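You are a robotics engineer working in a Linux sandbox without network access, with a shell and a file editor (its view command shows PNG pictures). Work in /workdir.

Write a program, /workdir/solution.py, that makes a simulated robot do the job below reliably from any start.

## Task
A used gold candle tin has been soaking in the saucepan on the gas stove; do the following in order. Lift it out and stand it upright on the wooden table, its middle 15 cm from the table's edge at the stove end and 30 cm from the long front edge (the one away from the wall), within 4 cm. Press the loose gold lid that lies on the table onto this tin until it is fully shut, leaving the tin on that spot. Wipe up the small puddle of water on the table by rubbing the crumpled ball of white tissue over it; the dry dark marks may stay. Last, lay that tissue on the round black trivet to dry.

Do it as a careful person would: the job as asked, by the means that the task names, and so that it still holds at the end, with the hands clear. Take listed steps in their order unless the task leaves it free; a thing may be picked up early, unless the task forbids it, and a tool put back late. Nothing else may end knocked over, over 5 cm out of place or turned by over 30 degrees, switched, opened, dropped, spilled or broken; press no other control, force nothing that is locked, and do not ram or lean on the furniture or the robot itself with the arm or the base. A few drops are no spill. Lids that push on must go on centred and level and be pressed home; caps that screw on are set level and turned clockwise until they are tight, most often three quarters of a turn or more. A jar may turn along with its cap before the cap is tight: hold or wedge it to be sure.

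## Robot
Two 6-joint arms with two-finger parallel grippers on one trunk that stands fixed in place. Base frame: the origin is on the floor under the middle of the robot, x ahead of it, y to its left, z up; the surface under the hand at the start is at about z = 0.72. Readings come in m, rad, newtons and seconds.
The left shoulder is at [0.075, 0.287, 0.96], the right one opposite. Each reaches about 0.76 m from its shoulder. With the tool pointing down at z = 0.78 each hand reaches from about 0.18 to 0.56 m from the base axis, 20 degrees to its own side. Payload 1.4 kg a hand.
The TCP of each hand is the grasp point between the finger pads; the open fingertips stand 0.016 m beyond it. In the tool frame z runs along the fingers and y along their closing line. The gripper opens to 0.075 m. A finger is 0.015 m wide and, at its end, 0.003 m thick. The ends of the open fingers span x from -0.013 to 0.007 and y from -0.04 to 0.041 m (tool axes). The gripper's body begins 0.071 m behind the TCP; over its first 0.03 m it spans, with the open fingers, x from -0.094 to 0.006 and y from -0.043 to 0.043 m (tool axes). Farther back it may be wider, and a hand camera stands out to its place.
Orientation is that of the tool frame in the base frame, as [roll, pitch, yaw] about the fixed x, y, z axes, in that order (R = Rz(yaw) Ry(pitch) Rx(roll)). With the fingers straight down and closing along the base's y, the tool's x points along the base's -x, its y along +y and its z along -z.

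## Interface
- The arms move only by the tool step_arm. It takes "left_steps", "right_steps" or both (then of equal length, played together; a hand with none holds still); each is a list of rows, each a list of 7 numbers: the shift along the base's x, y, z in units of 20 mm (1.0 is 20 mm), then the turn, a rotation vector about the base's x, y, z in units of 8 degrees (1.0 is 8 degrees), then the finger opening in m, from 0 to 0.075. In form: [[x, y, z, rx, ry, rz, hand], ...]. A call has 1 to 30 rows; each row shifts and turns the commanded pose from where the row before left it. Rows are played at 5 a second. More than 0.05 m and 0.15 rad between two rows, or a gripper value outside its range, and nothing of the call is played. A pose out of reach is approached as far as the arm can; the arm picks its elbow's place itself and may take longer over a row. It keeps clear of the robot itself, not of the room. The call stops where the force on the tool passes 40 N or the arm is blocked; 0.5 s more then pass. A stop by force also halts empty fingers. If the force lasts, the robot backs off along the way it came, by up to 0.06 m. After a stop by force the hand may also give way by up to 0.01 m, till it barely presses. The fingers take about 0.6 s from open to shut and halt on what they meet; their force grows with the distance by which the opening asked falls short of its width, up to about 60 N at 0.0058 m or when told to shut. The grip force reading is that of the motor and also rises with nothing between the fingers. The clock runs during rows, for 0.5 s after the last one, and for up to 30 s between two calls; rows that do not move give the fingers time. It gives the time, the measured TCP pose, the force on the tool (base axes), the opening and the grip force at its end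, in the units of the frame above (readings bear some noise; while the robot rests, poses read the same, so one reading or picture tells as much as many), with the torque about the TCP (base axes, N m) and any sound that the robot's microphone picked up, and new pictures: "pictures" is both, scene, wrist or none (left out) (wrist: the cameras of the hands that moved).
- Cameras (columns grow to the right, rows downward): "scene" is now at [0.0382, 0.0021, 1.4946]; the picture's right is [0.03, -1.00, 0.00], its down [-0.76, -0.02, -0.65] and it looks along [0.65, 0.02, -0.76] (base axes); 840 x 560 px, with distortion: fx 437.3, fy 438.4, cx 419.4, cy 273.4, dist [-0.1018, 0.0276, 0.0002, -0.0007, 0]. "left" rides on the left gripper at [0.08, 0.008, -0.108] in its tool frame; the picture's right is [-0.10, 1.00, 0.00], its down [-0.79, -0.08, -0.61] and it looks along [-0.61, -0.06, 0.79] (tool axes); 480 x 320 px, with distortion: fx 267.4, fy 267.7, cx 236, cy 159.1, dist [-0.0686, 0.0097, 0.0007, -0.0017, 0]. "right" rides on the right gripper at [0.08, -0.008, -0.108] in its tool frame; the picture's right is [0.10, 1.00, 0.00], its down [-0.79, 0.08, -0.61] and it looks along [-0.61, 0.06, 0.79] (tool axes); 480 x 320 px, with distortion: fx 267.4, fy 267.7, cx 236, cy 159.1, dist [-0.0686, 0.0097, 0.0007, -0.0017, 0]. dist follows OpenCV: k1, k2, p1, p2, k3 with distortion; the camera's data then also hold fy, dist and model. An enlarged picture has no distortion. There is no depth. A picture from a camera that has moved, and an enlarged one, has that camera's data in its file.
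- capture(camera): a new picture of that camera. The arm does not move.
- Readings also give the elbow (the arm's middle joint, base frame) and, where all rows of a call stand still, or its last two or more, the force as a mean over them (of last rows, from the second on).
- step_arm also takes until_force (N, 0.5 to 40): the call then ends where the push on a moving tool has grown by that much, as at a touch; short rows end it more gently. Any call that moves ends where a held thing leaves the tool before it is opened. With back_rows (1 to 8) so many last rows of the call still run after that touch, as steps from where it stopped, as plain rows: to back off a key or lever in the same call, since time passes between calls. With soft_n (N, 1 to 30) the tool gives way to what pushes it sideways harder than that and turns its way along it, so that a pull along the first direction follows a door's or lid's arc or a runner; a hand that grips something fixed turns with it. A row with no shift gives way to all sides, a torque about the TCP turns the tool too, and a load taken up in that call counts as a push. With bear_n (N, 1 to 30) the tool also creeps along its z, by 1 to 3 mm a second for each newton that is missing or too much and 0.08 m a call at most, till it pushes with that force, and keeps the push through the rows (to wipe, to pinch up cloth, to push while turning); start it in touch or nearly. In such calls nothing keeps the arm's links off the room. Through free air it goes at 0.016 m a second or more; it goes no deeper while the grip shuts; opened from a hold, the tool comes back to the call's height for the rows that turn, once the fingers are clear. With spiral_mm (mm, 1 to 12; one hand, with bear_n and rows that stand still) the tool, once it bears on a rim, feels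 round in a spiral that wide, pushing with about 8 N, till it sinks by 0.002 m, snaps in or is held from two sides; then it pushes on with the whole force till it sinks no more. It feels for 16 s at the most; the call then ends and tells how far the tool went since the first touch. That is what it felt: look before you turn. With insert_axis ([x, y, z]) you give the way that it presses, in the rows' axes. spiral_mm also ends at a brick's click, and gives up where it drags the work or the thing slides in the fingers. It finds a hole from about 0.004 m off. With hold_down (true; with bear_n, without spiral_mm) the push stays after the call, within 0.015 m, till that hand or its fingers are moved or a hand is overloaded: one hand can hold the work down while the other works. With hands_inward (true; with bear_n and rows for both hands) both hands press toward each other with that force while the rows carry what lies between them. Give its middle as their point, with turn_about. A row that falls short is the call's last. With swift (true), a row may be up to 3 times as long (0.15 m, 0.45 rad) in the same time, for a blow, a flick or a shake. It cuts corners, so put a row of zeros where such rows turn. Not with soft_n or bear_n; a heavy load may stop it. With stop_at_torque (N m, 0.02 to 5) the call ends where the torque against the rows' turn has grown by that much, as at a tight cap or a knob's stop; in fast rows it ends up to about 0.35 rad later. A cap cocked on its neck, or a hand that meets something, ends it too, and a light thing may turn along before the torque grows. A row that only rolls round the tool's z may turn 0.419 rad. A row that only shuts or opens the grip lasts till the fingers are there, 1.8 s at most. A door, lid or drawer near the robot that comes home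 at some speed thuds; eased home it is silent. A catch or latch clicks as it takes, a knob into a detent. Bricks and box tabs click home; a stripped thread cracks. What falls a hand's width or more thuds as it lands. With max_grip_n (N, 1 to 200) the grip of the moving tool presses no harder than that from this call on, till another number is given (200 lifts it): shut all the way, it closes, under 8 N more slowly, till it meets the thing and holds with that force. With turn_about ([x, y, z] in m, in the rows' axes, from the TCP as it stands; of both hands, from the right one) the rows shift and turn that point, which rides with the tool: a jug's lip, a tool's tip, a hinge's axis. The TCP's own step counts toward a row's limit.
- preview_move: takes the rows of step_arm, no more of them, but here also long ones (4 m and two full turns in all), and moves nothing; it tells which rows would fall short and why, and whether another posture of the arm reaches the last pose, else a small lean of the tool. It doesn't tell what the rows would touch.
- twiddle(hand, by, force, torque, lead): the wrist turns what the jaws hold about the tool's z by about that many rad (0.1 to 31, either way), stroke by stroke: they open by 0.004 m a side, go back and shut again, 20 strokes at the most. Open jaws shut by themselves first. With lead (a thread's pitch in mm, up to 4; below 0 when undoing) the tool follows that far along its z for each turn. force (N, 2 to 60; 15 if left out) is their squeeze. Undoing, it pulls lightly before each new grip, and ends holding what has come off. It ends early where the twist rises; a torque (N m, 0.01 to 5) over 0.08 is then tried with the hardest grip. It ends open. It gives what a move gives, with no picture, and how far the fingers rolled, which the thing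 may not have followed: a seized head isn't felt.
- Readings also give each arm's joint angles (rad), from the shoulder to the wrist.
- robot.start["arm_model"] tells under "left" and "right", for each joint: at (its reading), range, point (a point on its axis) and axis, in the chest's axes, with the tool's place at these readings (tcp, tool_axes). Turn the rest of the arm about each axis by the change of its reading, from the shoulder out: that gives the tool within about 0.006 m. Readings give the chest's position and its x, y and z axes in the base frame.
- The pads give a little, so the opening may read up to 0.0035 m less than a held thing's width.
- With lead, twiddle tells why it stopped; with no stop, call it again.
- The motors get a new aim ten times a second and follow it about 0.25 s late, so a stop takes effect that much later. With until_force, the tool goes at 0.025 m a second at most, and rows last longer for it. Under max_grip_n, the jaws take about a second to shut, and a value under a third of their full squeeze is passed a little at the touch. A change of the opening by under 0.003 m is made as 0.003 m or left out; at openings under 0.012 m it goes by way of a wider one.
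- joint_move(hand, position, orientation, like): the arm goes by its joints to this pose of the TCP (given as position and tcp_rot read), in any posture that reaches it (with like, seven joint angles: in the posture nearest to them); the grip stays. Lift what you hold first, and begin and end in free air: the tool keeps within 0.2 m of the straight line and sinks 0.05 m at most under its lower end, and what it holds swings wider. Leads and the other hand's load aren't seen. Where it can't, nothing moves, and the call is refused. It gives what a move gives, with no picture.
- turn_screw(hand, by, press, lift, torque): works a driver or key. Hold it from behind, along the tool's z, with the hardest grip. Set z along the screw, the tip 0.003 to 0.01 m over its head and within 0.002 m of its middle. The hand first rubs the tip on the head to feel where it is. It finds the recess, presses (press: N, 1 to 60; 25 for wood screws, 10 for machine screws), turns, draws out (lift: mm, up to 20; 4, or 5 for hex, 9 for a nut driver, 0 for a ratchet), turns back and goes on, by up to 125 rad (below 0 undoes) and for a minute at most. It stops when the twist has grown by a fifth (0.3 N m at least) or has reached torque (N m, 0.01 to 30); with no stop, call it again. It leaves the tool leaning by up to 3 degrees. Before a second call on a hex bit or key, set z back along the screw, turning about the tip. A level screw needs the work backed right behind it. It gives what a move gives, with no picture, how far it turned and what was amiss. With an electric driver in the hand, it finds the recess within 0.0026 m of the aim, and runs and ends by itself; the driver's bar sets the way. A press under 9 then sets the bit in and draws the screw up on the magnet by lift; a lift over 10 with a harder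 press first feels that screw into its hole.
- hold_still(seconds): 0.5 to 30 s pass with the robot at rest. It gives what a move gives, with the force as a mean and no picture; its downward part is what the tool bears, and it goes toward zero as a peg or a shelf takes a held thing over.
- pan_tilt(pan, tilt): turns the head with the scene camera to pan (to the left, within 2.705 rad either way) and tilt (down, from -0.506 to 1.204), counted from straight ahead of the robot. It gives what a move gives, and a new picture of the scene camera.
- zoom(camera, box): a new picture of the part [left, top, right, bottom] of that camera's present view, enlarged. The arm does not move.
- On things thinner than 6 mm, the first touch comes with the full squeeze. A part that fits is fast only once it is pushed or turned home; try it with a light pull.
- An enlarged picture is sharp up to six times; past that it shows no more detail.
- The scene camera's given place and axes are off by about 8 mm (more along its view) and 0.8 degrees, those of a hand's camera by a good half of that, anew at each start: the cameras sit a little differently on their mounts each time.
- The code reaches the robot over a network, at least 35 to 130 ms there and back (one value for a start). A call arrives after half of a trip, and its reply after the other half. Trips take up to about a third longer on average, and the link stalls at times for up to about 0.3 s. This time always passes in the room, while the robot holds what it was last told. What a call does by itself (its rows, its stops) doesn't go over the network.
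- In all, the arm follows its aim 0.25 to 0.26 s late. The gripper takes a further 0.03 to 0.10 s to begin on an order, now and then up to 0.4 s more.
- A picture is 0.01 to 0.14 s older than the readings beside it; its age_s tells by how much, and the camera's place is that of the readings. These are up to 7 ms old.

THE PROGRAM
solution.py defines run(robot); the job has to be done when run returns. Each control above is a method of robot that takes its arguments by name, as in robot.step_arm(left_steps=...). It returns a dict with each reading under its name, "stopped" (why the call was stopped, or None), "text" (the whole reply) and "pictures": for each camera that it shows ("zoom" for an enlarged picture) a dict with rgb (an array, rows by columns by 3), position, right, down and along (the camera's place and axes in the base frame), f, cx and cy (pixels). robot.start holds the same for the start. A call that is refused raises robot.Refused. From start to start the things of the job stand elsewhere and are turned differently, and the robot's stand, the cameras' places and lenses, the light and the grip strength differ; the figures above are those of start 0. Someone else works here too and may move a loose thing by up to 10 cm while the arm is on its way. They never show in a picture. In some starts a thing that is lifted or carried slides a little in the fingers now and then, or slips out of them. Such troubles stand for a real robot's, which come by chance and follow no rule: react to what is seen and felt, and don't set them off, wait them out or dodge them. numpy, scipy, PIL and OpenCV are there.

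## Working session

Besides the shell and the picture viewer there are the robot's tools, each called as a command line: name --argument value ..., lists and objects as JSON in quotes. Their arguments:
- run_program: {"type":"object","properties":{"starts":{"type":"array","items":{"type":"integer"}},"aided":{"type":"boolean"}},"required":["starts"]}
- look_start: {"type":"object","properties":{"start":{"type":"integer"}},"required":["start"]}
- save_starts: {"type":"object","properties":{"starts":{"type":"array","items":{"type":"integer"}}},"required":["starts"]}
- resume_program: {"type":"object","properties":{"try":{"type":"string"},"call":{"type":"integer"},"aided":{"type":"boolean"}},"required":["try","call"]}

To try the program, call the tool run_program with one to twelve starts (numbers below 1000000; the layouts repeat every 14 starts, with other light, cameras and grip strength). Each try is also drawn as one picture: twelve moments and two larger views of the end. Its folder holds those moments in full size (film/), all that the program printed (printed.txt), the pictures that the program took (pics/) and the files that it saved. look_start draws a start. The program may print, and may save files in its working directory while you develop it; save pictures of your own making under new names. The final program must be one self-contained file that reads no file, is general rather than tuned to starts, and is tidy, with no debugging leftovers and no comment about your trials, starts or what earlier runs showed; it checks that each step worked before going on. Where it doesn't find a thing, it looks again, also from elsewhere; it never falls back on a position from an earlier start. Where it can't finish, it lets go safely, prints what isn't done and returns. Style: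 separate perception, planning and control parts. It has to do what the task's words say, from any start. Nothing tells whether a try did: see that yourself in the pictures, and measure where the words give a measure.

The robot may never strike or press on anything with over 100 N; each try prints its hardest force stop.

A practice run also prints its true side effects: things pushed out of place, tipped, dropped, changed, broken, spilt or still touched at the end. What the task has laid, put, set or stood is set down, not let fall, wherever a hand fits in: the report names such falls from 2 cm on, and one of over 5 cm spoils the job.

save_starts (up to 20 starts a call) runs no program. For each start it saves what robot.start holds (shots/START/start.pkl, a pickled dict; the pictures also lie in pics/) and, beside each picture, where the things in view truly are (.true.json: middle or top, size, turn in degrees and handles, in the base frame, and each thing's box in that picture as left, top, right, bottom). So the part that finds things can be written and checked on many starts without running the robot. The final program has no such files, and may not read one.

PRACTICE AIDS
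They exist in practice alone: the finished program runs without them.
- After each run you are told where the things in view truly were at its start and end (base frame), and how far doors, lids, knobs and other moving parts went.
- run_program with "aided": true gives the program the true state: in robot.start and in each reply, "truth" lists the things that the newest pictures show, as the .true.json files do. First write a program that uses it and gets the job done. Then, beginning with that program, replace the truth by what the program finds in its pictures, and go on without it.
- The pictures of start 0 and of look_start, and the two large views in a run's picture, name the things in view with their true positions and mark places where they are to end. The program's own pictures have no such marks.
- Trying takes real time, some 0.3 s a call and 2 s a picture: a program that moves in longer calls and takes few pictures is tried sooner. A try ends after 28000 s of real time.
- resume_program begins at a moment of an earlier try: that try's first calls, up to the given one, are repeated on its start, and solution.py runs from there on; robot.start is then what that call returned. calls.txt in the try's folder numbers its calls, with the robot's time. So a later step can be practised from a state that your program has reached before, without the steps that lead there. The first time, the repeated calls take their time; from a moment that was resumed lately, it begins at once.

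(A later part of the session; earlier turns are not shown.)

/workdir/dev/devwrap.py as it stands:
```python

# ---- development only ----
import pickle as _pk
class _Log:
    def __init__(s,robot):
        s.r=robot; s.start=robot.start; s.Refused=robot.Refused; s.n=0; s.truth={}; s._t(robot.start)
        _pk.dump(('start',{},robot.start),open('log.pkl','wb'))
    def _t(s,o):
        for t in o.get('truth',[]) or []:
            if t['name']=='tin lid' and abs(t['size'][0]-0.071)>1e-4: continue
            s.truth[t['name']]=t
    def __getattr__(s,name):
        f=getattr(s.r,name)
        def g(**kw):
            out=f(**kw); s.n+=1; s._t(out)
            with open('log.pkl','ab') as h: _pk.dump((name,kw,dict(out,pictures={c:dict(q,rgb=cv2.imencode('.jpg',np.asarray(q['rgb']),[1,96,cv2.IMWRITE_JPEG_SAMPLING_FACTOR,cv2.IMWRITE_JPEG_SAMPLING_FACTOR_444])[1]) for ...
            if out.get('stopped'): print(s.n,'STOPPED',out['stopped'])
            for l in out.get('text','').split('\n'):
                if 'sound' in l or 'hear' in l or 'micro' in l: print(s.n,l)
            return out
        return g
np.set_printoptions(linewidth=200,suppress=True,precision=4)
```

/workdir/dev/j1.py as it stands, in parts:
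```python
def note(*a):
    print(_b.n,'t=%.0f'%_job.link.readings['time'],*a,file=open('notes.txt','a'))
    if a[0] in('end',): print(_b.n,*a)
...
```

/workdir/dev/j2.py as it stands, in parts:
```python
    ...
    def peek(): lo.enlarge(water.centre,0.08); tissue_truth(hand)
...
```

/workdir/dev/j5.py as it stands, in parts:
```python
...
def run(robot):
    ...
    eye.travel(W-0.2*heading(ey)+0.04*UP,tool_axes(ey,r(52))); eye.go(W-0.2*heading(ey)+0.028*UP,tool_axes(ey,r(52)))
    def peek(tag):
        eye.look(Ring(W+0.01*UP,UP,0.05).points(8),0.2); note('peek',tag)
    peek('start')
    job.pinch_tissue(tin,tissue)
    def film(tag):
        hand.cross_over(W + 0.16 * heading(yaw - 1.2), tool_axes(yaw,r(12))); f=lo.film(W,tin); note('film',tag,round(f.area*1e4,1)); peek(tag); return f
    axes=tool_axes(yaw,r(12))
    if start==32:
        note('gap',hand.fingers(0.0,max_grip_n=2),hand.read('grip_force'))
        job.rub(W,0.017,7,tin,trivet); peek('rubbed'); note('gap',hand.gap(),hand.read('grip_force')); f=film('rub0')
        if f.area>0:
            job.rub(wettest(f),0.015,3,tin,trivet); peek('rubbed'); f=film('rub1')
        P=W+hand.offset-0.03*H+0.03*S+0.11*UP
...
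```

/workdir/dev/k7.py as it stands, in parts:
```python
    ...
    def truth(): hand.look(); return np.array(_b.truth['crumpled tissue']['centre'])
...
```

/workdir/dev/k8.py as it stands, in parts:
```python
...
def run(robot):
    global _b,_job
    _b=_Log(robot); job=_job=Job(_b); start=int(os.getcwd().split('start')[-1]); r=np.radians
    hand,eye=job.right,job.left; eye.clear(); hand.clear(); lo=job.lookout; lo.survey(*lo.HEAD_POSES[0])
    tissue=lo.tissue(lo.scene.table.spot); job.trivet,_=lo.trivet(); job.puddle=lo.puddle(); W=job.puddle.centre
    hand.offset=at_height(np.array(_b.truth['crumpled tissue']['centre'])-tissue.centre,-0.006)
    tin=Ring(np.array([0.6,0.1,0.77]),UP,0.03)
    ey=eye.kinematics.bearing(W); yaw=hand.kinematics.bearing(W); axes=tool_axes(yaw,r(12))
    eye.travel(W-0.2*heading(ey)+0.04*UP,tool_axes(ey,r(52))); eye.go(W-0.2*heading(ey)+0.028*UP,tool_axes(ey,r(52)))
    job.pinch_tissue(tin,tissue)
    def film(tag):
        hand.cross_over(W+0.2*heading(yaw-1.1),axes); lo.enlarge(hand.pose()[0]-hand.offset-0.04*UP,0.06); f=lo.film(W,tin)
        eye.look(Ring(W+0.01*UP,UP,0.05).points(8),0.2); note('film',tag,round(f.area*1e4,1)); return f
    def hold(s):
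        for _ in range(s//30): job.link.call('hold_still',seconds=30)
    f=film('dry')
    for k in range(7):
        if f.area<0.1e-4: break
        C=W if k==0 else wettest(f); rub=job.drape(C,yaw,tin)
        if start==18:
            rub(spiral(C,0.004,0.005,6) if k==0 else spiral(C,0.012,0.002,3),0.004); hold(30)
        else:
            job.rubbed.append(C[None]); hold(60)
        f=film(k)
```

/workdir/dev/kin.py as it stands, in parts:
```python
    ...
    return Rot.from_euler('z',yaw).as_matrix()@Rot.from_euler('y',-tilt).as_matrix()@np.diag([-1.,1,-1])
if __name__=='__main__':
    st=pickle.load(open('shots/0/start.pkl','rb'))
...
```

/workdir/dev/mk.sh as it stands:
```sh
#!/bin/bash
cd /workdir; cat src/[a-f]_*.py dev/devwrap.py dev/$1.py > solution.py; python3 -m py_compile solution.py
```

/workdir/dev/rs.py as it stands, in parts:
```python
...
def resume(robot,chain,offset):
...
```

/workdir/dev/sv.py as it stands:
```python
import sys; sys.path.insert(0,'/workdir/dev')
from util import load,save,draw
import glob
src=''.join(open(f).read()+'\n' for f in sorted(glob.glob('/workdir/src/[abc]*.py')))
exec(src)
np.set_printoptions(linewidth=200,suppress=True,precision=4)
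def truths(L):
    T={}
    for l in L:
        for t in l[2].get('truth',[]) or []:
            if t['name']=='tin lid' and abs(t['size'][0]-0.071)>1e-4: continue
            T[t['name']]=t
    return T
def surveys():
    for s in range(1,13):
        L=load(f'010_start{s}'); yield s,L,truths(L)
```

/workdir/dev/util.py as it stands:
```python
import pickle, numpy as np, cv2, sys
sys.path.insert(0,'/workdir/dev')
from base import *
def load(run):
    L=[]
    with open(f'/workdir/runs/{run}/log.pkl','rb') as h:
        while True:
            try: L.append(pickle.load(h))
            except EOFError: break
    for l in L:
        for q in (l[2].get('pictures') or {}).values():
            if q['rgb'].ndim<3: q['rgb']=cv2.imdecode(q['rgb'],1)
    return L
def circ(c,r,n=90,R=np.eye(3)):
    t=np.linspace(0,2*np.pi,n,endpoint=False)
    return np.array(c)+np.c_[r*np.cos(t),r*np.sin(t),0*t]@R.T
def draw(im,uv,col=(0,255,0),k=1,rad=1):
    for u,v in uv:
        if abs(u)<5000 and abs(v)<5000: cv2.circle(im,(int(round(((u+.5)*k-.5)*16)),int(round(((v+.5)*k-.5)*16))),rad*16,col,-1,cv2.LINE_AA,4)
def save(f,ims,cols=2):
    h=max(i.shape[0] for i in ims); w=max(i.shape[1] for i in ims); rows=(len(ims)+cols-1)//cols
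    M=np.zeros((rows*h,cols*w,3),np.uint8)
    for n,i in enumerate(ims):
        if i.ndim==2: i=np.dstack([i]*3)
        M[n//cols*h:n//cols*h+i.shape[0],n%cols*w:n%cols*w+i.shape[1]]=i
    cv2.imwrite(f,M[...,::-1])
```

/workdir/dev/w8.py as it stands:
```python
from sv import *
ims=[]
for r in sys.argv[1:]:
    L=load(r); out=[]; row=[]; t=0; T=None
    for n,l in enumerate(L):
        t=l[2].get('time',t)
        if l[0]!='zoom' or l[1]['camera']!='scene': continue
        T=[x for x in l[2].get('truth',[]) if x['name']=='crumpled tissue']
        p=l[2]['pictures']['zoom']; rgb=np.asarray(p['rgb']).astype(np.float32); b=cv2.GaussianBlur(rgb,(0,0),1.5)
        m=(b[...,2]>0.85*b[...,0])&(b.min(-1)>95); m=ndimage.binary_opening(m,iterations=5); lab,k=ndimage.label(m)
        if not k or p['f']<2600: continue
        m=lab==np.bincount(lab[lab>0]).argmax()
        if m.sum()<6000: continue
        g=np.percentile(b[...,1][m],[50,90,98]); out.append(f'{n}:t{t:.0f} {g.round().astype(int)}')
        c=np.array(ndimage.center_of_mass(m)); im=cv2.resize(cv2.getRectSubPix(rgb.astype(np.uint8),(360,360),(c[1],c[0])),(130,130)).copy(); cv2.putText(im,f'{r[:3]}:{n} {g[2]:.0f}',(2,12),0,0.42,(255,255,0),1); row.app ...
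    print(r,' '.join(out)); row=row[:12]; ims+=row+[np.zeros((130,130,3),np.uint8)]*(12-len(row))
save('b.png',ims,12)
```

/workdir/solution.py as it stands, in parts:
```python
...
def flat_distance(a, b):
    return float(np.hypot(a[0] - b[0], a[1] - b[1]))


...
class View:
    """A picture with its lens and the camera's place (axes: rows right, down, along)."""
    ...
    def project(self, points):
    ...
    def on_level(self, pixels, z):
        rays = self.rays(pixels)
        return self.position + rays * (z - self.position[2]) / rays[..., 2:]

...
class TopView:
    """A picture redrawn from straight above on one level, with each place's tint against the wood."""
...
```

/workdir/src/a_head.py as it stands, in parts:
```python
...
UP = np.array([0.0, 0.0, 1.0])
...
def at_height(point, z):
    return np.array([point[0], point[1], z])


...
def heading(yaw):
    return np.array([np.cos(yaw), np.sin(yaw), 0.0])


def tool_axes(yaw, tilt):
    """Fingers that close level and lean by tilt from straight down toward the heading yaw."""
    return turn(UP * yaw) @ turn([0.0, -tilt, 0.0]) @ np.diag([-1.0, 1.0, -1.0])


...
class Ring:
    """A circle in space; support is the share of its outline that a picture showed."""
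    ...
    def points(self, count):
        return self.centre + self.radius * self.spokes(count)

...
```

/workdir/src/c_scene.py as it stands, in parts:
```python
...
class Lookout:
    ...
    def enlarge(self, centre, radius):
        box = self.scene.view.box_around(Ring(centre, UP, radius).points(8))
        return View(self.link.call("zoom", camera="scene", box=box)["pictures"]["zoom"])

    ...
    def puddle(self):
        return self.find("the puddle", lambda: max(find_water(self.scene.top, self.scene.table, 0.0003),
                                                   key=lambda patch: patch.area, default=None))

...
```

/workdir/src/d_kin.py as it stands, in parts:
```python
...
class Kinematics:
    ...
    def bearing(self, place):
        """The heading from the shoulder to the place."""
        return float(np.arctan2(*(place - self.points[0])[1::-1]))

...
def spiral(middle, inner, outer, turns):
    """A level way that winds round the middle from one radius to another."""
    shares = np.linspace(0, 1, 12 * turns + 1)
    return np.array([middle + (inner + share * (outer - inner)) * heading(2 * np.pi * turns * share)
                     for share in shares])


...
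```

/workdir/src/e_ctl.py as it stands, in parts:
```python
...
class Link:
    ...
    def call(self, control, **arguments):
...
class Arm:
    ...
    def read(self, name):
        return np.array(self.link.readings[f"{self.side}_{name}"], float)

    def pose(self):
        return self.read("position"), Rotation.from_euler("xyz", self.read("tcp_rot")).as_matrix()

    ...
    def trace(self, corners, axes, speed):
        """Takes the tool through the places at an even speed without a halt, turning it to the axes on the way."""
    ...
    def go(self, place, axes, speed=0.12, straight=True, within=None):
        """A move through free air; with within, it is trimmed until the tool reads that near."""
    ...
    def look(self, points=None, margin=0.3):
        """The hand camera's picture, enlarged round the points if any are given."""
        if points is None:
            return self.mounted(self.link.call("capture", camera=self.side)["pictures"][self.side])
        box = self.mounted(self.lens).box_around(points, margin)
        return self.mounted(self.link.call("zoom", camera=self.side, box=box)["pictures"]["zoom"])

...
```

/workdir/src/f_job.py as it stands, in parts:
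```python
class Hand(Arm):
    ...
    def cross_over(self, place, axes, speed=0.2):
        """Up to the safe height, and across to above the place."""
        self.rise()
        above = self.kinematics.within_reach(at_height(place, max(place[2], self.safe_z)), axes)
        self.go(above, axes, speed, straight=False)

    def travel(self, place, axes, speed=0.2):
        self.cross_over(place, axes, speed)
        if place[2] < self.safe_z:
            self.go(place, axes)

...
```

```bash
cd /workdir; cp dev/final_8ecc.py.txt solution.py; cd dev; grep -h film ../runs/060_start18/notes.txt | tr '\n' '|'; echo; grep -h film ../runs/060_start32/notes.txt | tr '\n' '|'; echo; python3 w8.py 060_start18 060_start32; cat > w10.py <<'E'
from sv import *
N=200; ims=[]; C=8
def t(m):
    l=np.log(cv2.GaussianBlur(m.astype(np.float32),(0,0),0.6)+1); return l-np.median(np.r_[l[:30].reshape(-1,3),l[:,:30].reshape(-1,3)],0)
for r in sys.argv[1:]:
    row=[]; side=[]; L=load(r)
    for n,l in enumerate(L):
        if l[0]!='zoom': continue
        p=l[2]['pictures']['zoom']; v=View(p)
        if l[1]['camera']=='left':
            im=np.asarray(p['rgb'])[150:240,60:450][::-1,::-1].astype(np.float32); im=cv2.resize(im,(N,120)); side.append(np.clip((im-np.median(im,(0,1)))*2+128,0,255).astype(np.uint8)); continue
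        if l[1]['camera']!='scene': continue
        c=v.on_level(v.size/2,.72)
        if flat_distance(c,[0.42,-0.228])>0.04: continue
        T=TopView(v,c,0.065,0.13/N/2); px=v.project(T.points).astype(np.float32)
        m=cv2.remap(np.asarray(p['rgb']).copy(),px[...,0],px[...,1],cv2.INTER_LINEAR,borderMode=cv2.BORDER_REPLICATE)[::-1,::-1]
        im=cv2.resize(np.clip((m-np.median(m,(0,1)))*3+128,0,255).astype(np.uint8),(N,N),interpolation=cv2.INTER_AREA).copy()
        cv2.putText(im,r[:3]+'_'+r[9:]+':'+str(n),(2,12),0,0.42,(255,255,0),1); row.append(im)
    for x in (row,side):
        if x: x=x[:C]; ims+=x+[np.zeros_like(x[0])]*(C-len(x))
out=np.vstack([np.hstack(ims[i:i+C]) for i in range(0,len(ims),C)]); cv2.imwrite('b.png',out[...,::-1])
E
python3 w10.py 060_start18 060_start32
```

```text
32 t=53 film dry 12.9|57 t=153 film 0 10.1|75 t=235 film 1 8.4|93 t=317 film 2 7.3|112 t=399 film 3 8.8|131 t=482 film 4 12.8|150 t=565 film 5 16.6|169 t=648 film 6 17.0|
32 t=53 film dry 13.2|49 t=132 film 0 14.1|61 t=205 film 1 13.1|73 t=278 film 2 13.2|85 t=350 film 3 11.7|97 t=423 film 4 12.0|109 t=496 film 5 11.2|121 t=569 film 6 13.3|
060_start18 5:t10 [201 223 227] 30:t53 [204 219 221] 55:t153 [165 175 178] 73:t235 [156 173 177] 91:t317 [153 172 176] 110:t399 [153 174 177] 129:t482 [150 172 176] 148:t565 [150 173 177] 167:t648 [149 171 176]
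060_start32 5:t10 [193 214 219] 30:t53 [193 209 212] 47:t132 [156 166 174] 59:t205 [154 165 172] 71:t278 [154 164 168] 83:t350 [154 164 170] 95:t423 [153 164 169] 107:t496 [153 163 167] 119:t569 [153 163 168]
```

View /workdir/dev/b.png

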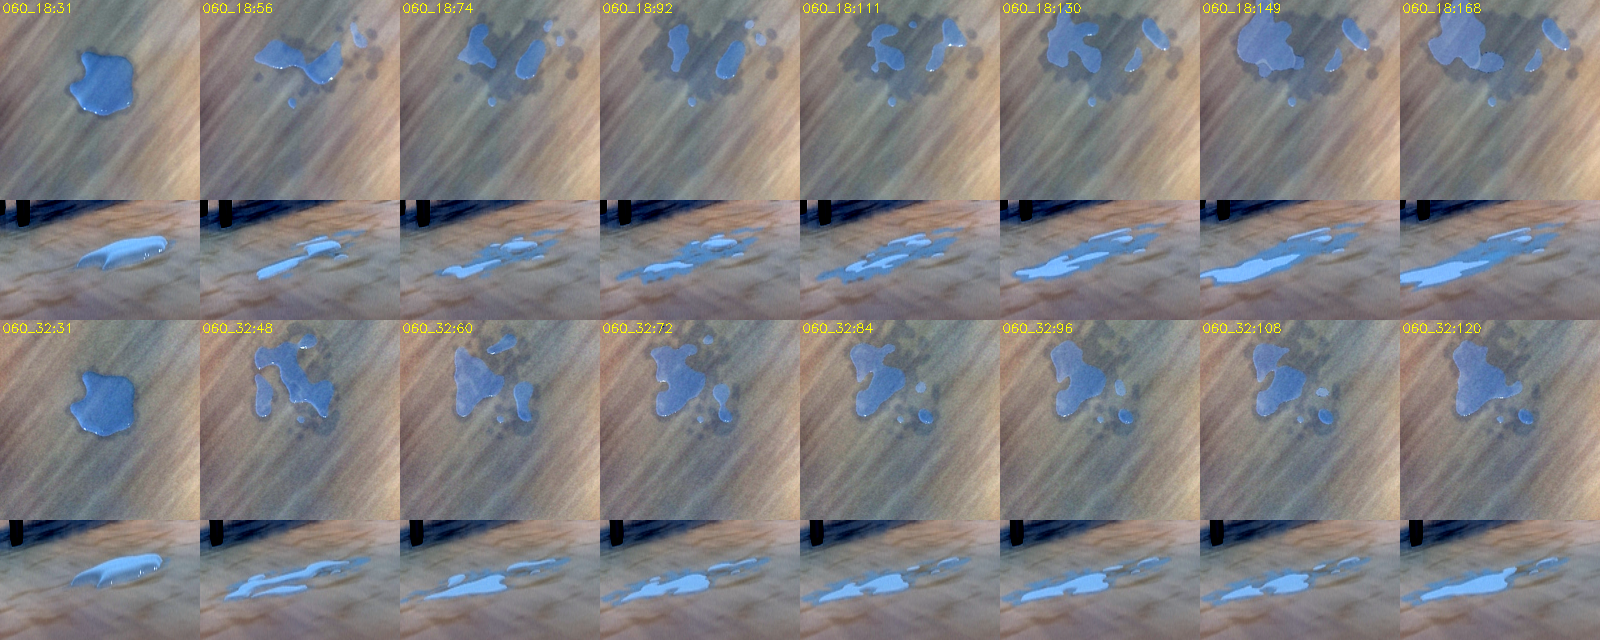

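```bash
cd /workdir/dev; cat > w11.py <<'E'
from sv import *
N=400
def tops(r,c0=None):
    out=[]; t=0
    for n,l in enumerate(load(r)):
        t=l[2].get('time',t)
        if l[0]!='zoom' or l[1]['camera']!='scene': continue
        p=l[2]['pictures']['zoom']; v=View(p); c=v.on_level(v.size/2,.72)
        if flat_distance(c,[0.42,-0.228])>0.04: continue
        if c0 is None: c0=c
        T=TopView(v,c0,0.1,0.2/N); px=v.project(T.points).astype(np.float32)
        m=cv2.remap(np.asarray(p['rgb']).copy(),px[...,0],px[...,1],cv2.INTER_LINEAR,borderMode=cv2.BORDER_REPLICATE)[::-1,::-1]
        out.append((n,t,np.log(cv2.GaussianBlur(m.astype(np.float32),(0,0),1.2)+1)))
    return out,c0
def base(r):
    P,c0=tops(r); a=P[0][2]; d=a-np.median(a,(0,1)); lab,_=ndimage.label(d[...,2]-d[...,0]>0.17); pud=lab==lab[200,200]
    big=ndimage.binary_dilation(pud,iterations=9); inner=ndimage.binary_erosion(pud,iterations=5); ring=ndimage.binary_dilation(big,iterations=14)&~big
    tint=a[inner].mean(0)-a[ring].mean(0); b=a.copy(); b[inner]-=tint; w=(inner|~big).astype(np.float32)
    b[w==0]=(cv2.GaussianBlur(b*w[...,None],(0,0),6)/cv2.GaussianBlur(w,(0,0),6)[...,None])[w==0]; return b,c0,tint
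def measure(a,b,tint):
    d=a-b; d-=np.median(d[np.hypot(*np.ogrid[-200:200,-200:200])>150],0); blue=d[...,2]-d[...,0]; ok=np.hypot(*np.ogrid[-200:200,-200:200])<190
    ok&=~ndimage.binary_dilation(ndimage.binary_opening(blue>0.5,iterations=4),iterations=30)
    wet=ndimage.binary_opening(blue>0.13,iterations=1)&ok; damp=ndimage.binary_opening(~wet&(d[...,0]<-0.035)&ok,iterations=1)
    depth=np.clip((d[...,0]/tint[0]-0.42)/0.58,0,1)*wet
    im=np.zeros((N,N,3),np.uint8); im[damp]=60; im[wet]=cv2.applyColorMap((40+depth*215).astype(np.uint8),cv2.COLORMAP_JET)[...,::-1][wet]
    return wet.sum()/400,depth.sum()/400,damp.sum()/400,im
if __name__=='__main__':
    ims=[]
    for s,runs in ((18,'060 029 031 032 049 056'),(32,'060 032 033 035 049')):
        b,c0,tint=base(f'060_start{s}')
        for r in runs.split():
            o=[]
            for k,(n,t,a) in enumerate(tops(f'{r}_start{s}',c0)[0]):
                w,v,dm,im=measure(a,b,tint); o.append(f'[{w:.0f} v{v:.1f} d{dm:.0f}]')
                im=cv2.resize(im[20:300,60:340],(130,130),interpolation=cv2.INTER_AREA).copy(); cv2.putText(im,f'{r}_{s}:{n}',(2,125),0,0.42,(255,255,0),1); ims.append(im)
            print(s,r,' '.join(o))
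    save('b.png',ims,12)
E
python3 w11.py
```

```text
18 060 [13 v12.0 d3] [10 v3.1 d8] [8 v4.1 d18] [7 v3.4 d24] [9 v3.8 d26] [13 v3.4 d26] [17 v3.2 d25] [17 v3.5 d28]
18 029 [15 v4.3 d46] [14 v4.8 d52] [15 v6.1 d57]
18 031 [12 v6.2 d37] [16 v9.0 d37] [17 v8.0 d39]
18 032 [6 v1.2 d38]
18 049 [13 v9.2 d21] [12 v1.4 d31] [7 v2.1 d22] [7 v2.0 d13] [8 v2.4 d11]
18 056 [11 v1.8 d55] [14 v0.9 d40]
32 060 [13 v12.4 d3] [15 v7.8 d10] [14 v3.9 d11] [14 v5.6 d13] [12 v5.7 d15] [12 v5.4 d14] [12 v5.7 d16] [14 v5.2 d14]
32 032 [15 v10.5 d35] [14 v9.6 d41] [14 v9.2 d39]
32 033 [14 v9.3 d39] [12 v8.6 d46] [10 v7.9 d43] [10 v7.0 d43]
32 035 [14 v9.6 d38] [12 v8.5 d42]
32 049 [13 v10.4 d48] [16 v3.4 d48] [20 v2.4 d37] [20 v0.7 d50] [22 v0.7 d50] [11 v0.2 d45] [16 v0.2 d60]
```

View /workdir/dev/b.png

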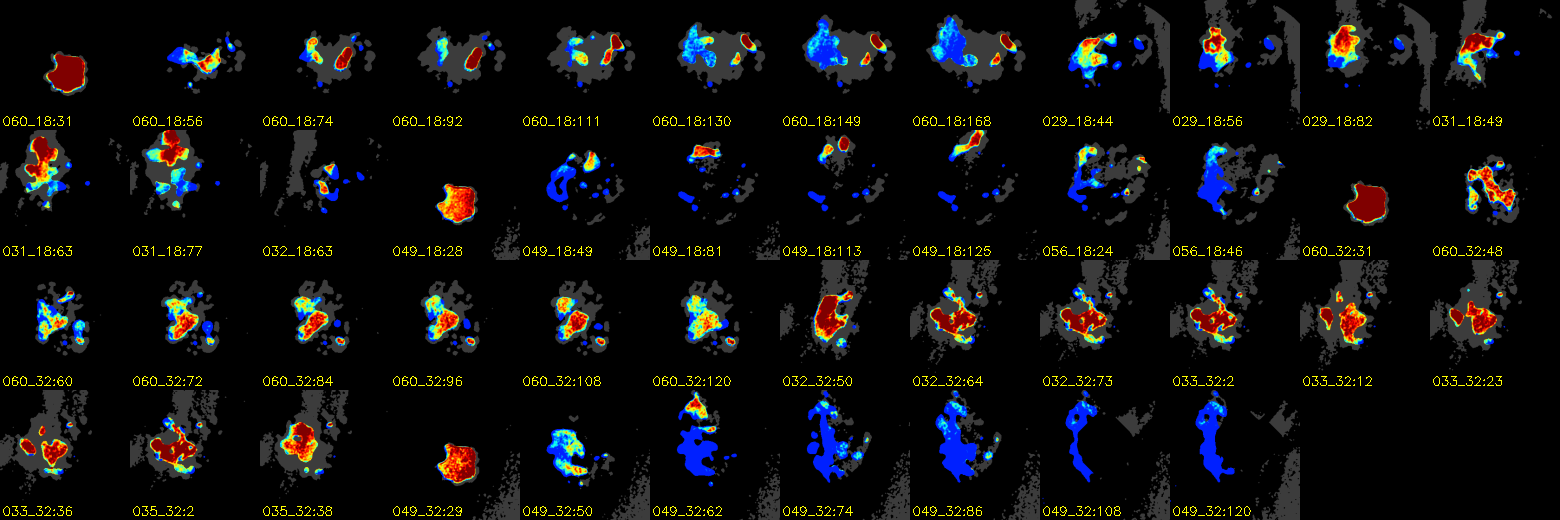

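```bash
cd /workdir; python3 - <<'E'
s=open('dev/k8.py').read()
s=s[:s.index("    f=film('dry')")]+'''    def peek(tag):
        eye.look(Ring(W+0.01*UP,UP,0.05).points(8),0.2); t=_b.truth['crumpled tissue']; note('peek',tag,((np.array(t['own_corners'])-W-hand.offset*[1,1,0])*1e3).round().tolist(),((np.array(t['centre'])-W-hand.offset*[1,1,0])*1e3).round()); return t
    f=film('dry'); M=at_height(W+hand.offset,0.72)
    hand.travel(M+0.1*UP,axes); t=peek('hang'); c=np.array(t['own_corners']); low=c[c[:,2].argmin()]; low[:2]=(low[:2]+np.array(t['centre'])[:2])/2
    P=hand.pose()[0]+M-low-(0.006 if start==18 else 0.016)*UP
    hand.go(P+0.025*UP,axes,0.04); hand.go(P,axes,0.02,within=0.003); peek('down')
    for k in range(6):
        if start==18: job.link.call('hold_still',seconds=15)
        else: hand.trace(spiral(P,0.004,0.004,2),axes,0.004)
        peek(k)
    film('end')
'''
open('dev/k9.py','w').write(s)
E
dev/mk.sh k9
```

```text
(no output)
```

run_program --starts '[18,32]' --aided true

```text
start 18: the program ran to its end; ended at 158 s after 54 calls; force stops 0; side effects: tissue wad is still touched; picture: runs/061_start18/film.png
truly, at the start (base frame, m): used tin middle [0.389, 0.234, 0.775], turned -45.0 degrees; table middle top [0.601, -0.177, 0.72], turned -45.0 degrees; crumpled tissue middle [0.658, -0.156, 0.729], its own corners [[0.613, -0.15, 0.726], [0.663, -0.19, 0.72], [0.699, -0.158, 0.72], [0.656, -0.124, 0.721]], 61% lying open; trivet top [0.601, -0.442, 0.738], turned -17.0 degrees; saucepan middle [0.431, 0.176, 0.785], turned -57.0 degrees; gas knob middle [0.272, 0.213, 0.644], turned to -0.0 degrees (shut 0.0, open -120.0); tin lid middle [0.58, -0.042, 0.726], turned -45.0 degrees; pen cap middle [0.623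, 0.198, 0.724], turned -108.0 degrees; bottle cap middle [0.691, 0.158, 0.772], turned -37.0 degrees; tin lid middle [0.677, 0.226, 0.769], turned -47.0 degrees; tin lid middle [0.704, 0.104, 0.769], turned -51.0 degrees; fineliner pen middle [0.66, 0.188, 0.724], turned -108.0 degrees; oil bottle middle [0.691, 0.158, 0.749], turned -37.0 degrees; candle tin middle [0.677, 0.226, 0.747], turned -47.0 degrees; tin lid middle [0.701, 0.036, 0.751], turned -43.0 degrees; bottle cap middle [0.716, 0.165, 0.772], turned 75.0 degrees
truly, at the end (base frame, m): used tin middle [0.389, 0.234, 0.775], turned -45.0 degrees; table middle top [0.601, -0.177, 0.72], turned -45.0 degrees; crumpled tissue middle [0.563, -0.357, 0.811], its own corners [[0.547, -0.359, 0.839], [0.545, -0.366, 0.794], [0.584, -0.346, 0.78], [0.561, -0.334, 0.827]], 22% lying open; trivet top [0.601, -0.442, 0.738], turned -17.0 degrees; trivet middle [0.601, -0.442, 0.729], turned -17.0 degrees; gas knob middle [0.272, 0.213, 0.644], turned to -0.0 degrees (shut 0.0, open -120.0); saucepan middle [0.431, 0.176, 0.785], turned -57.0 degrees; tin lid middle [0.58, -0.042, 0.726], turned -45.0 degrees; lighter middle [0.69, -0.062, 0.726], turned -15.0 degrees; scale power button middle [0.842, -0.195, 0.744], slid to -0.0 (shut 0.0, open 0.001); scale tare button middle [0.855, -0.205, 0.744], slid to -0.0 (shut 0.0, open 0.001); scale light button middle [0.869, -0.216, 0.744], slid to -0.0 (shut 0.0, open 0.001); pen cap middle [0.623, 0.198, 0.724], turned -108.0 degrees; thermometer power button middle [0.793, -0.65, 0.738], slid to -0.0 (shut 0.0, open 0.001); paper tissue middle [0.921, -0.334, 0.72], its own corners [[0.861, -0.374, 0.72], [0.958, -0.396, 0.72], [0.981, -0.293, 0.72], [0.883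, -0.271, 0.72]], 100% lying open; candle tin middle [0.701, 0.036, 0.738], turned -43.0 degrees
truly, parts that move: gas knob turns from 0 (shut) to -120 (open) degrees: -0 at the start, -0 to -0 on the way, -0 at the end; scale power button slides from 0 (shut) to 1 (open) mm: -0 at the start, -0 to -0 on the way, -0 at the end; scale tare button slides from 0 (shut) to 1 (open) mm: -0 at the start, -0 to -0 on the way, -0 at the end; lighter button slides from 0 (shut) to 4 (open) mm: -0 at the start, -0 to -0 on the way, -0 at the end; scale light button slides from 0 (shut) to 1 (open) mm: -0 at the start, -0 to -0 on the way, -0 at the end; thermometer power button slides from 0 (shut) to 1 (open) mm: -0 at the start, -0 to -0 on the way, -0 at the end

start 32: the program ran to its end; ended at 158 s after 67 calls; force stops 0; side effects: tissue wad is still touched; picture: runs/061_start32/film.png
truly, at the start (base frame, m): used tin middle [0.389, 0.233, 0.775], turned -45.0 degrees; table middle top [0.601, -0.177, 0.72], turned -45.0 degrees; crumpled tissue middle [0.658, -0.157, 0.729], its own corners [[0.613, -0.15, 0.726], [0.663, -0.19, 0.72], [0.699, -0.158, 0.72], [0.656, -0.124, 0.721]], 61% lying open; trivet top [0.6, -0.442, 0.738], turned -18.0 degrees; saucepan middle [0.431, 0.176, 0.785], turned -57.0 degrees; gas knob middle [0.272, 0.213, 0.644], turned to -0.0 degrees (shut 0.0, open -120.0); tin lid middle [0.58, -0.042, 0.726], turned -45.0 degrees
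truly, at the end (base frame, m): used tin middle [0.389, 0.233, 0.775], turned -45.0 degrees; table middle top [0.601, -0.177, 0.72], turned -45.0 degrees; crumpled tissue middle [0.557, -0.38, 0.804], its own corners [[0.545, -0.38, 0.845], [0.539, -0.364, 0.792], [0.571, -0.381, 0.769], [0.59, -0.382, 0.821]], 16% lying open; trivet top [0.6, -0.442, 0.738], turned -18.0 degrees; trivet middle [0.6, -0.442, 0.729], turned -18.0 degrees; tin lid middle [0.58, -0.042, 0.726], turned -45.0 degrees; gas knob middle [0.272, 0.213, 0.644], turned to -0.0 degrees (shut 0.0, open -120.0); saucepan middle [0.431, 0.176, 0.785], turned -57.0 degrees; scale power button middle [0.842, -0.195, 0.744], slid to -0.0 (shut 0.0, open 0.001); lighter middle [0.69, -0.062, 0.726], turned -15.0 degrees; scale tare button middle [0.855, -0.206, 0.744], slid to -0.0 (shut 0.0, open 0.001); thermometer power button middle [0.793, -0.651, 0.738], slid to -0.0 (shut 0.0, open 0.001); pen cap middle [0.623, 0.198, 0.724], turned -108.0 degrees; candle tin middle [0.701, 0.035, 0.738], turned -43.0 degrees; tin lid middle [0.701, 0.035, 0.751], turned -43.0 degrees; paper tissue middle [0.921, -0.334, 0.72], its own corners [[0.86, -0.375, 0.72], [0.958, -0.396, 0.72], [0.981, -0.293, 0.72], [0.883, -0.271, 0.72]], 100% lying open
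truly, parts that move: gas knob turns from 0 (shut) to -120 (open) degrees: -0 at the start, -0 to -0 on the way, -0 at the end; scale power button slides from 0 (shut) to 1 (open) mm: -0 at the start, -0 to -0 on the way, -0 at the end; scale tare button slides from 0 (shut) to 1 (open) mm: -0 at the start, -0 to -0 on the way, -0 at the end; thermometer power button slides from 0 (shut) to 1 (open) mm: -0 at the start, -0 to -0 on the way, -0 at the end
```

```bash
cd /workdir; cp dev/final_8ecc.py.txt solution.py; cd dev; grep -h "film\|down\|hang" ../runs/061_start*/notes.txt | cut -c1-170; python3 w8.py 061_start18 061_start32; cat > w12.py <<'E'
from sv import *
ims=[]
for r in sys.argv[1:]:
    row=[]; L=load(r)
    for n,l in enumerate(L):
        if l[0]!='zoom': continue
        p=l[2]['pictures']['zoom']; v=View(p)
        if l[1]['camera']=='left':
            im=np.asarray(p['rgb'])[130:320,60:400][::-1,::-1].astype(np.float32); im=cv2.resize(im,(320,200)); im=np.clip((im-128)*1.4+120,0,255).astype(np.uint8).copy(); cv2.putText(im,r[:3]+'_'+r[9:]+':'+str(n),(2,12),0,0.42,(255,255,0),1); row.append(im); continue
        if l[1]['camera']!='scene': continue
        c=v.on_level(v.size/2,.72)
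        if flat_distance(c,[0.42,-0.228])>0.04: continue
        T=TopView(v,c,0.05,0.1/400); px=v.project(T.points).astype(np.float32)
        m=cv2.remap(np.asarray(p['rgb']).copy(),px[...,0],px[...,1],cv2.INTER_LINEAR,borderMode=cv2.BORDER_REPLICATE)[::-1,::-1]
        top=cv2.resize(np.clip((m-np.median(m,(0,1)))*3+128,0,255).astype(np.uint8),(200,200),interpolation=cv2.INTER_AREA).copy()
    ims+=row[-9:]+[top]
save('b.png',ims,5)
E
python3 w12.py 061_start18 061_start32
```

```text
31 t=51 film dry 12.8
34 t=54 peek hang [[8.0, 2.0, 94.0], [16.0, -27.0, 64.0], [58.0, -16.0, 45.0], [24.0, 20.0, 74.0]] [29. -8. 74.]
37 t=59 peek down [[-35.0, 14.0, 43.0], [-28.0, -15.0, 13.0], [11.0, -5.0, 0.0], [-19.0, 32.0, 23.0]] [-14.   3.  24.]
54 t=158 film end 15.4
32 t=53 film dry 13.8
35 t=57 peek hang [[11.0, 2.0, 96.0], [10.0, -18.0, 53.0], [49.0, -15.0, 28.0], [43.0, 20.0, 72.0]] [29. -8. 65.]
38 t=62 peek down [[-29.0, 14.0, 53.0], [-25.0, -9.0, 21.0], [11.0, -4.0, 0.0], [0.0, 28.0, 28.0]] [-10.   2.  29.]
67 t=158 film end 13.8
061_start18 5:t10 [202 223 227] 52:t158 [174 193 208]
061_start32 5:t10 [194 214 219] 30:t53 [187 205 209] 65:t158 [180 202 212]
```

View /workdir/dev/b.png

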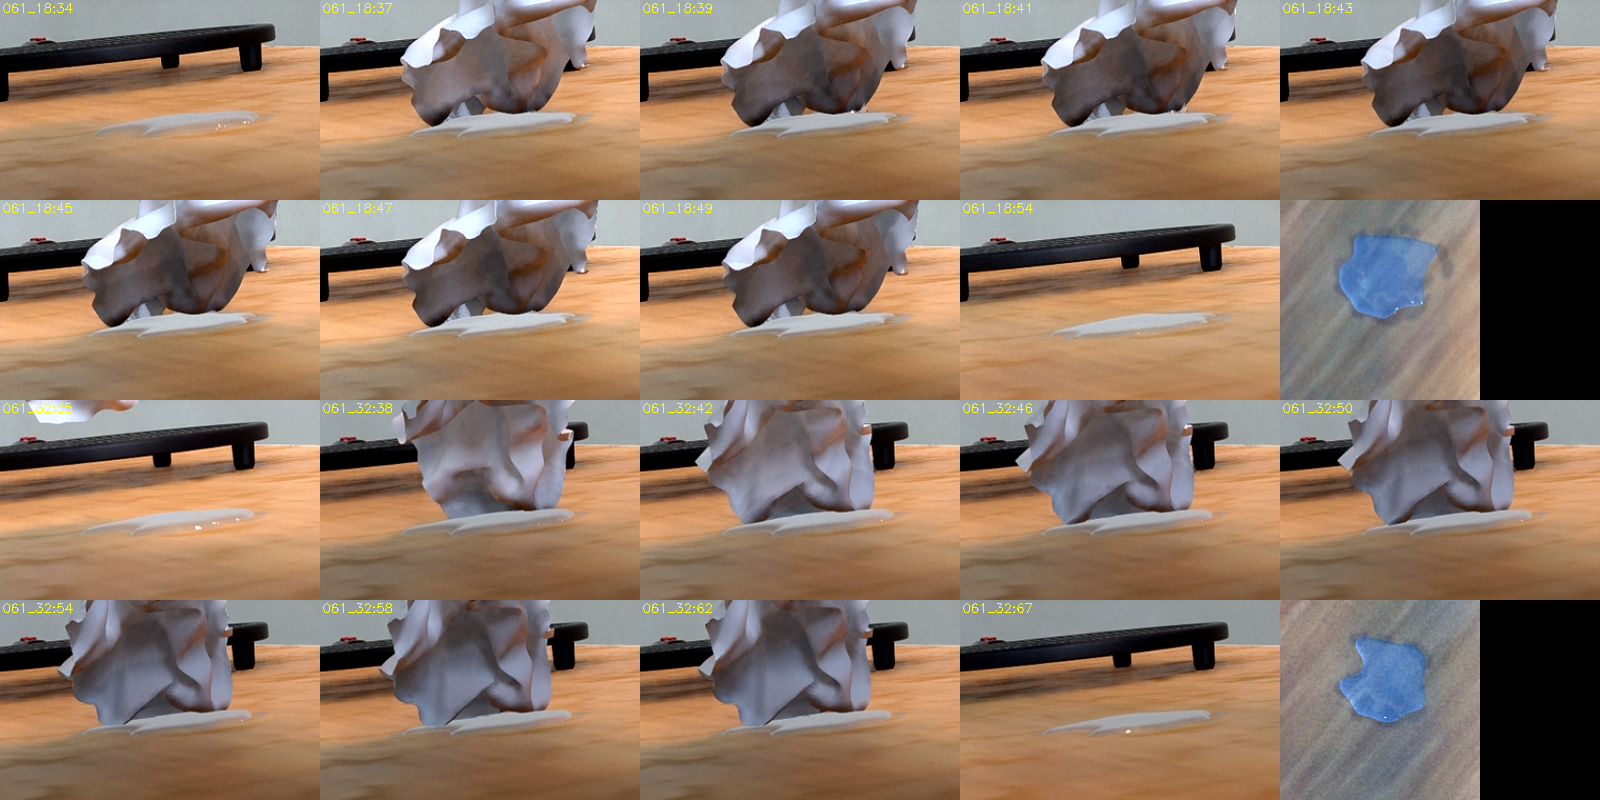

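```bash
cd /workdir/dev; python3 w8.py 061_start18 061_start32 >/dev/null; cat > w13.py <<'E'
from sv import *
ims=[]
for r,ns in (('061_start32',(35,67)),('061_start18',(54,)),('060_start32',(49,121)),('060_start18',(57,))):
    L=load(r)
    for n in ns:
        im=np.asarray(L[n][2]['pictures']['zoom']['rgb'])[160:240,95:355][::-1,::-1].astype(np.float32); im=cv2.resize(im,(520,320),interpolation=cv2.INTER_CUBIC); im=np.clip((im-160)*2.2+140,0,255).astype(np.uint8).copy(); cv2.putText(im,r[:3]+'_'+r[9:]+':'+str(n),(2,12),0,0.42,(255,255,0),1); ims.append(im)
for r,n in (('061_start32',65),('061_start18',52),('060_start32',47)):
    im=np.asarray(load(r)[n][2]['pictures']['zoom']['rgb']); ims.append(cv2.resize(im,(480,320)))
save('b.png',ims,3)
E
python3 w13.py
```

```text
(no output)
```

View /workdir/dev/b.png

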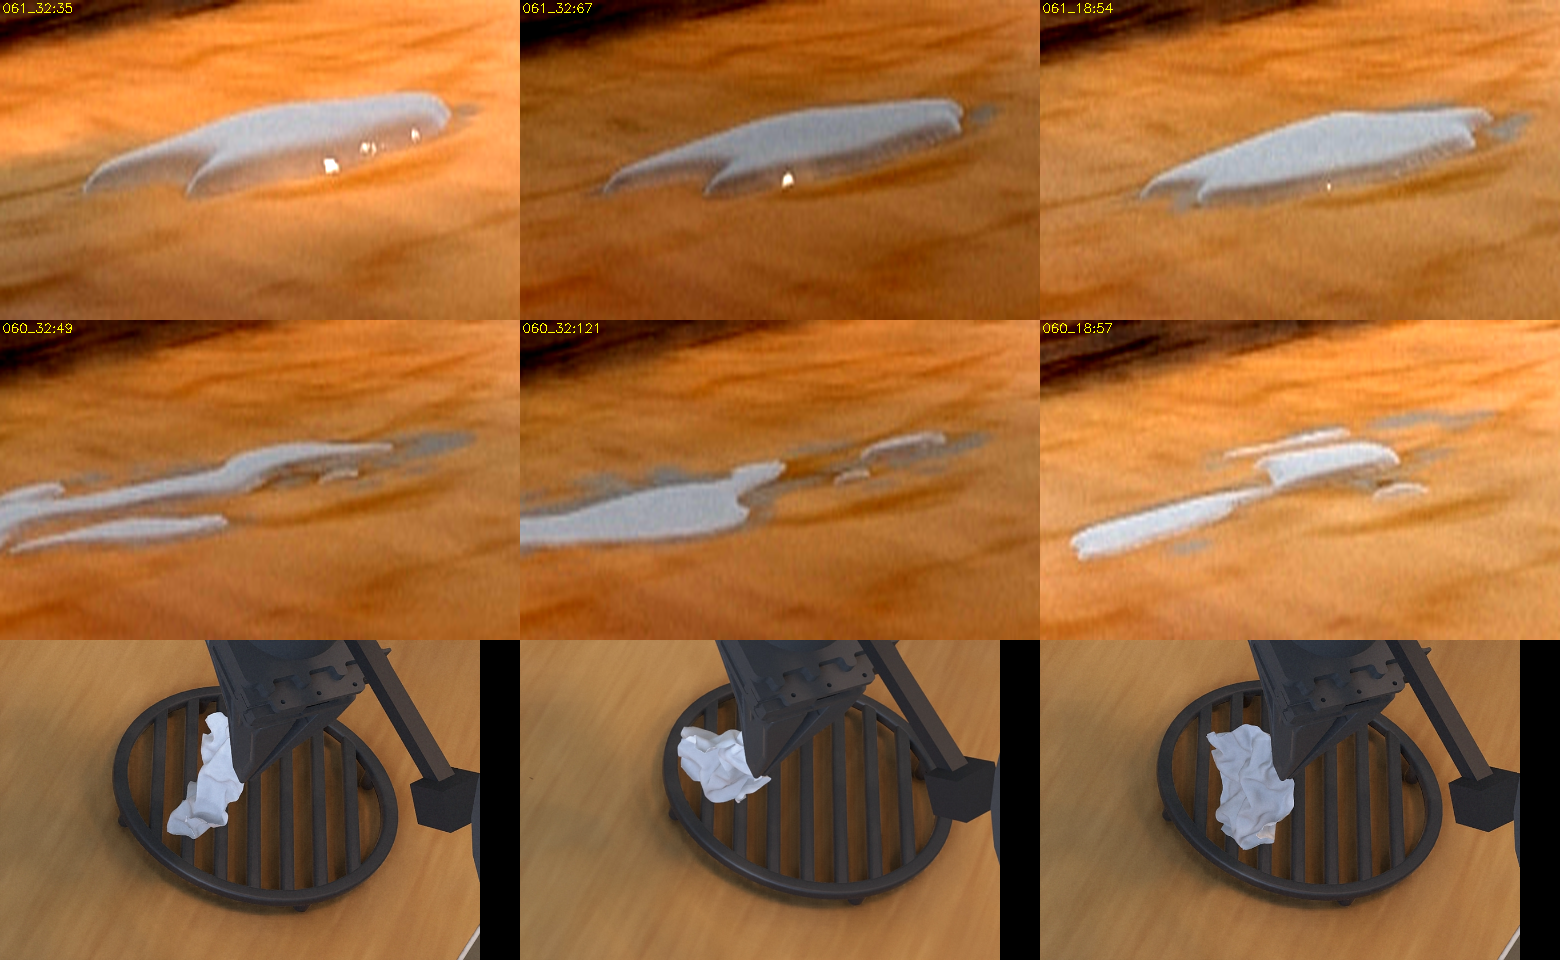

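```bash
cd /workdir; cat > dev/m0.py <<'E'
exec(open('/workdir/dev/rs.py').read())
def setup(robot):
    global job,hand,eye,lo,W,r,tin,yaw,H,S,axes
    job=resume(robot,[('060_start18',75)],[0.0204,-0.0153,-0.0021]); hand,eye,lo,W,r=job.right,job.left,job.lookout,job.puddle.centre,np.radians
    tin=Ring(np.array([0.6,0.1,0.77]),UP,0.03); yaw=hand.kinematics.bearing(W); H=heading(yaw); S=heading(yaw+np.pi/2); axes=tool_axes(yaw,r(12)); job.rubbed=[W[None]]
def film(tag):
    hand.cross_over(W+0.2*heading(yaw-1.1),axes); lo.enlarge(hand.pose()[0]-hand.offset-0.04*UP,0.06); f=lo.film(W,tin)
    eye.look(Ring(W+0.01*UP,UP,0.05).points(8),0.2); note('film',tag,round(f.area*1e4,1)); return f
def peek(tag):
    eye.look(Ring(W+0.01*UP,UP,0.05).points(8),0.2); t=_b.truth['crumpled tissue']; note('peek',tag,((np.array(t['own_corners'])-W-hand.offset*[1,1,0])*1e3).round().tolist(),((np.array(t['centre'])-W-hand.offset*[1,1,0])*1e3).round()); return t
def near(f,P): return f.points[np.linalg.norm(f.points-P,axis=1)<0.016].mean(0)
E
cat > dev/m1.py <<'E'
exec(open('/workdir/dev/m0.py').read())
def run(robot):
    setup(robot); C=near(lo.film(W,tin),W+[0.018,-0.018,0]); note('drop',(C-W)*1e3); M=at_height(C+hand.offset,0.72)
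    hand.travel(M+0.1*UP,axes); t=peek('hang'); c=np.array(t['own_corners']); low=c[c[:,2].argmin()]
    P=hand.pose()[0]+M-low-0.008*UP
    hand.go(P+0.02*UP,axes,0.04); hand.go(P,axes,0.02,within=0.003); peek('down')
    for k in range(6): job.link.call('hold_still',seconds=25); peek(k)
    film('end')
E
dev/mk.sh m1; sed -n 73,76p runs/060_start18/calls.txt
```

```text
73 234.8 s zoom
74 234.9 s zoom
75 235.0 s zoom
76 237.1 s step_arm
```

resume_program --try "060_start18" --call 75 --aided true

```text
start 18: the program ran to its end; ended at 401 s after 24 calls; force stops 0; side effects: tissue wad is still touched; picture: runs/062_start18/film.png
truly, at the start (base frame, m): used tin middle [0.389, 0.234, 0.775], turned -45.0 degrees; table middle top [0.601, -0.177, 0.72], turned -45.0 degrees; crumpled tissue middle [0.658, -0.156, 0.729], its own corners [[0.613, -0.15, 0.726], [0.663, -0.19, 0.72], [0.699, -0.158, 0.72], [0.656, -0.124, 0.721]], 61% lying open; trivet top [0.601, -0.442, 0.738], turned -17.0 degrees; saucepan middle [0.431, 0.176, 0.785], turned -57.0 degrees; gas knob middle [0.272, 0.213, 0.644], turned to -0.0 degrees (shut 0.0, open -120.0); tin lid middle [0.58, -0.042, 0.726], turned -45.0 degrees; pen cap middle [0.623, 0.198, 0.724], turned -108.0 degrees; bottle cap middle [0.691, 0.158, 0.772], turned -37.0 degrees; tin lid middle [0.677, 0.226, 0.769], turned -47.0 degrees; tin lid middle [0.704, 0.104, 0.769], turned -51.0 degrees; fineliner pen middle [0.66, 0.188, 0.724], turned -108.0 degrees; oil bottle middle [0.691, 0.158, 0.749], turned -37.0 degrees; candle tin middle [0.677, 0.226, 0.747], turned -47.0 degrees; tin lid middle [0.701, 0.036, 0.751], turned -43.0 degrees; bottle cap middle [0.716, 0.165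, 0.772], turned 75.0 degrees
truly, at the end (base frame, m): used tin middle [0.389, 0.234, 0.775], turned -45.0 degrees; table middle top [0.601, -0.177, 0.72], turned -45.0 degrees; crumpled tissue middle [0.551, -0.357, 0.801], its own corners [[0.545, -0.359, 0.843], [0.534, -0.355, 0.784], [0.554, -0.365, 0.772], [0.577, -0.34, 0.802]], 17% lying open; trivet top [0.601, -0.442, 0.738], turned -17.0 degrees; trivet middle [0.601, -0.442, 0.729], turned -17.0 degrees; gas knob middle [0.272, 0.213, 0.644], turned to -0.0 degrees (shut 0.0, open -120.0); saucepan middle [0.431, 0.176, 0.785], turned -57.0 degrees; tin lid middle [0.58, -0.042, 0.726], turned -45.0 degrees; lighter middle [0.69, -0.062, 0.726], turned -15.0 degrees; scale power button middle [0.842, -0.195, 0.744], slid to -0.0 (shut 0.0, open 0.001); scale tare button middle [0.855, -0.205, 0.744], slid to -0.0 (shut 0.0, open 0.001); pen cap middle [0.623, 0.198, 0.724], turned -108.0 degrees; thermometer power button middle [0.793, -0.65, 0.738], slid to -0.0 (shut 0.0, open 0.001); paper tissue middle [0.921, -0.334, 0.72], its own corners [[0.861, -0.374, 0.72], [0.958, -0.396, 0.72], [0.981, -0.293, 0.72], [0.883, -0.271, 0.72]], 100% lying open; candle tin middle [0.701, 0.036, 0.738], turned -43.0 degrees; tin lid middle [0.701, 0.036, 0.751], turned -43.0 degrees
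truly, parts that move: gas knob turns from 0 (shut) to -120 (open) degrees: -0 at the start, -0 to -0 on the way, -0 at the end; notebook cover turns from 0 (shut) to 178 (open) degrees: -0 at the start, -0 to -0 on the way, -0 at the end; thermometer power button slides from 0 (shut) to 1 (open) mm: -0 at the start, -0 to -0 on the way, -0 at the end; scale power button slides from 0 (shut) to 1 (open) mm: -0 at the start, -0 to -0 on the way, -0 at the end; scale tare button slides from 0 (shut) to 1 (open) mm: -0 at the start, -0 to -0 on the way, -0 at the end
```

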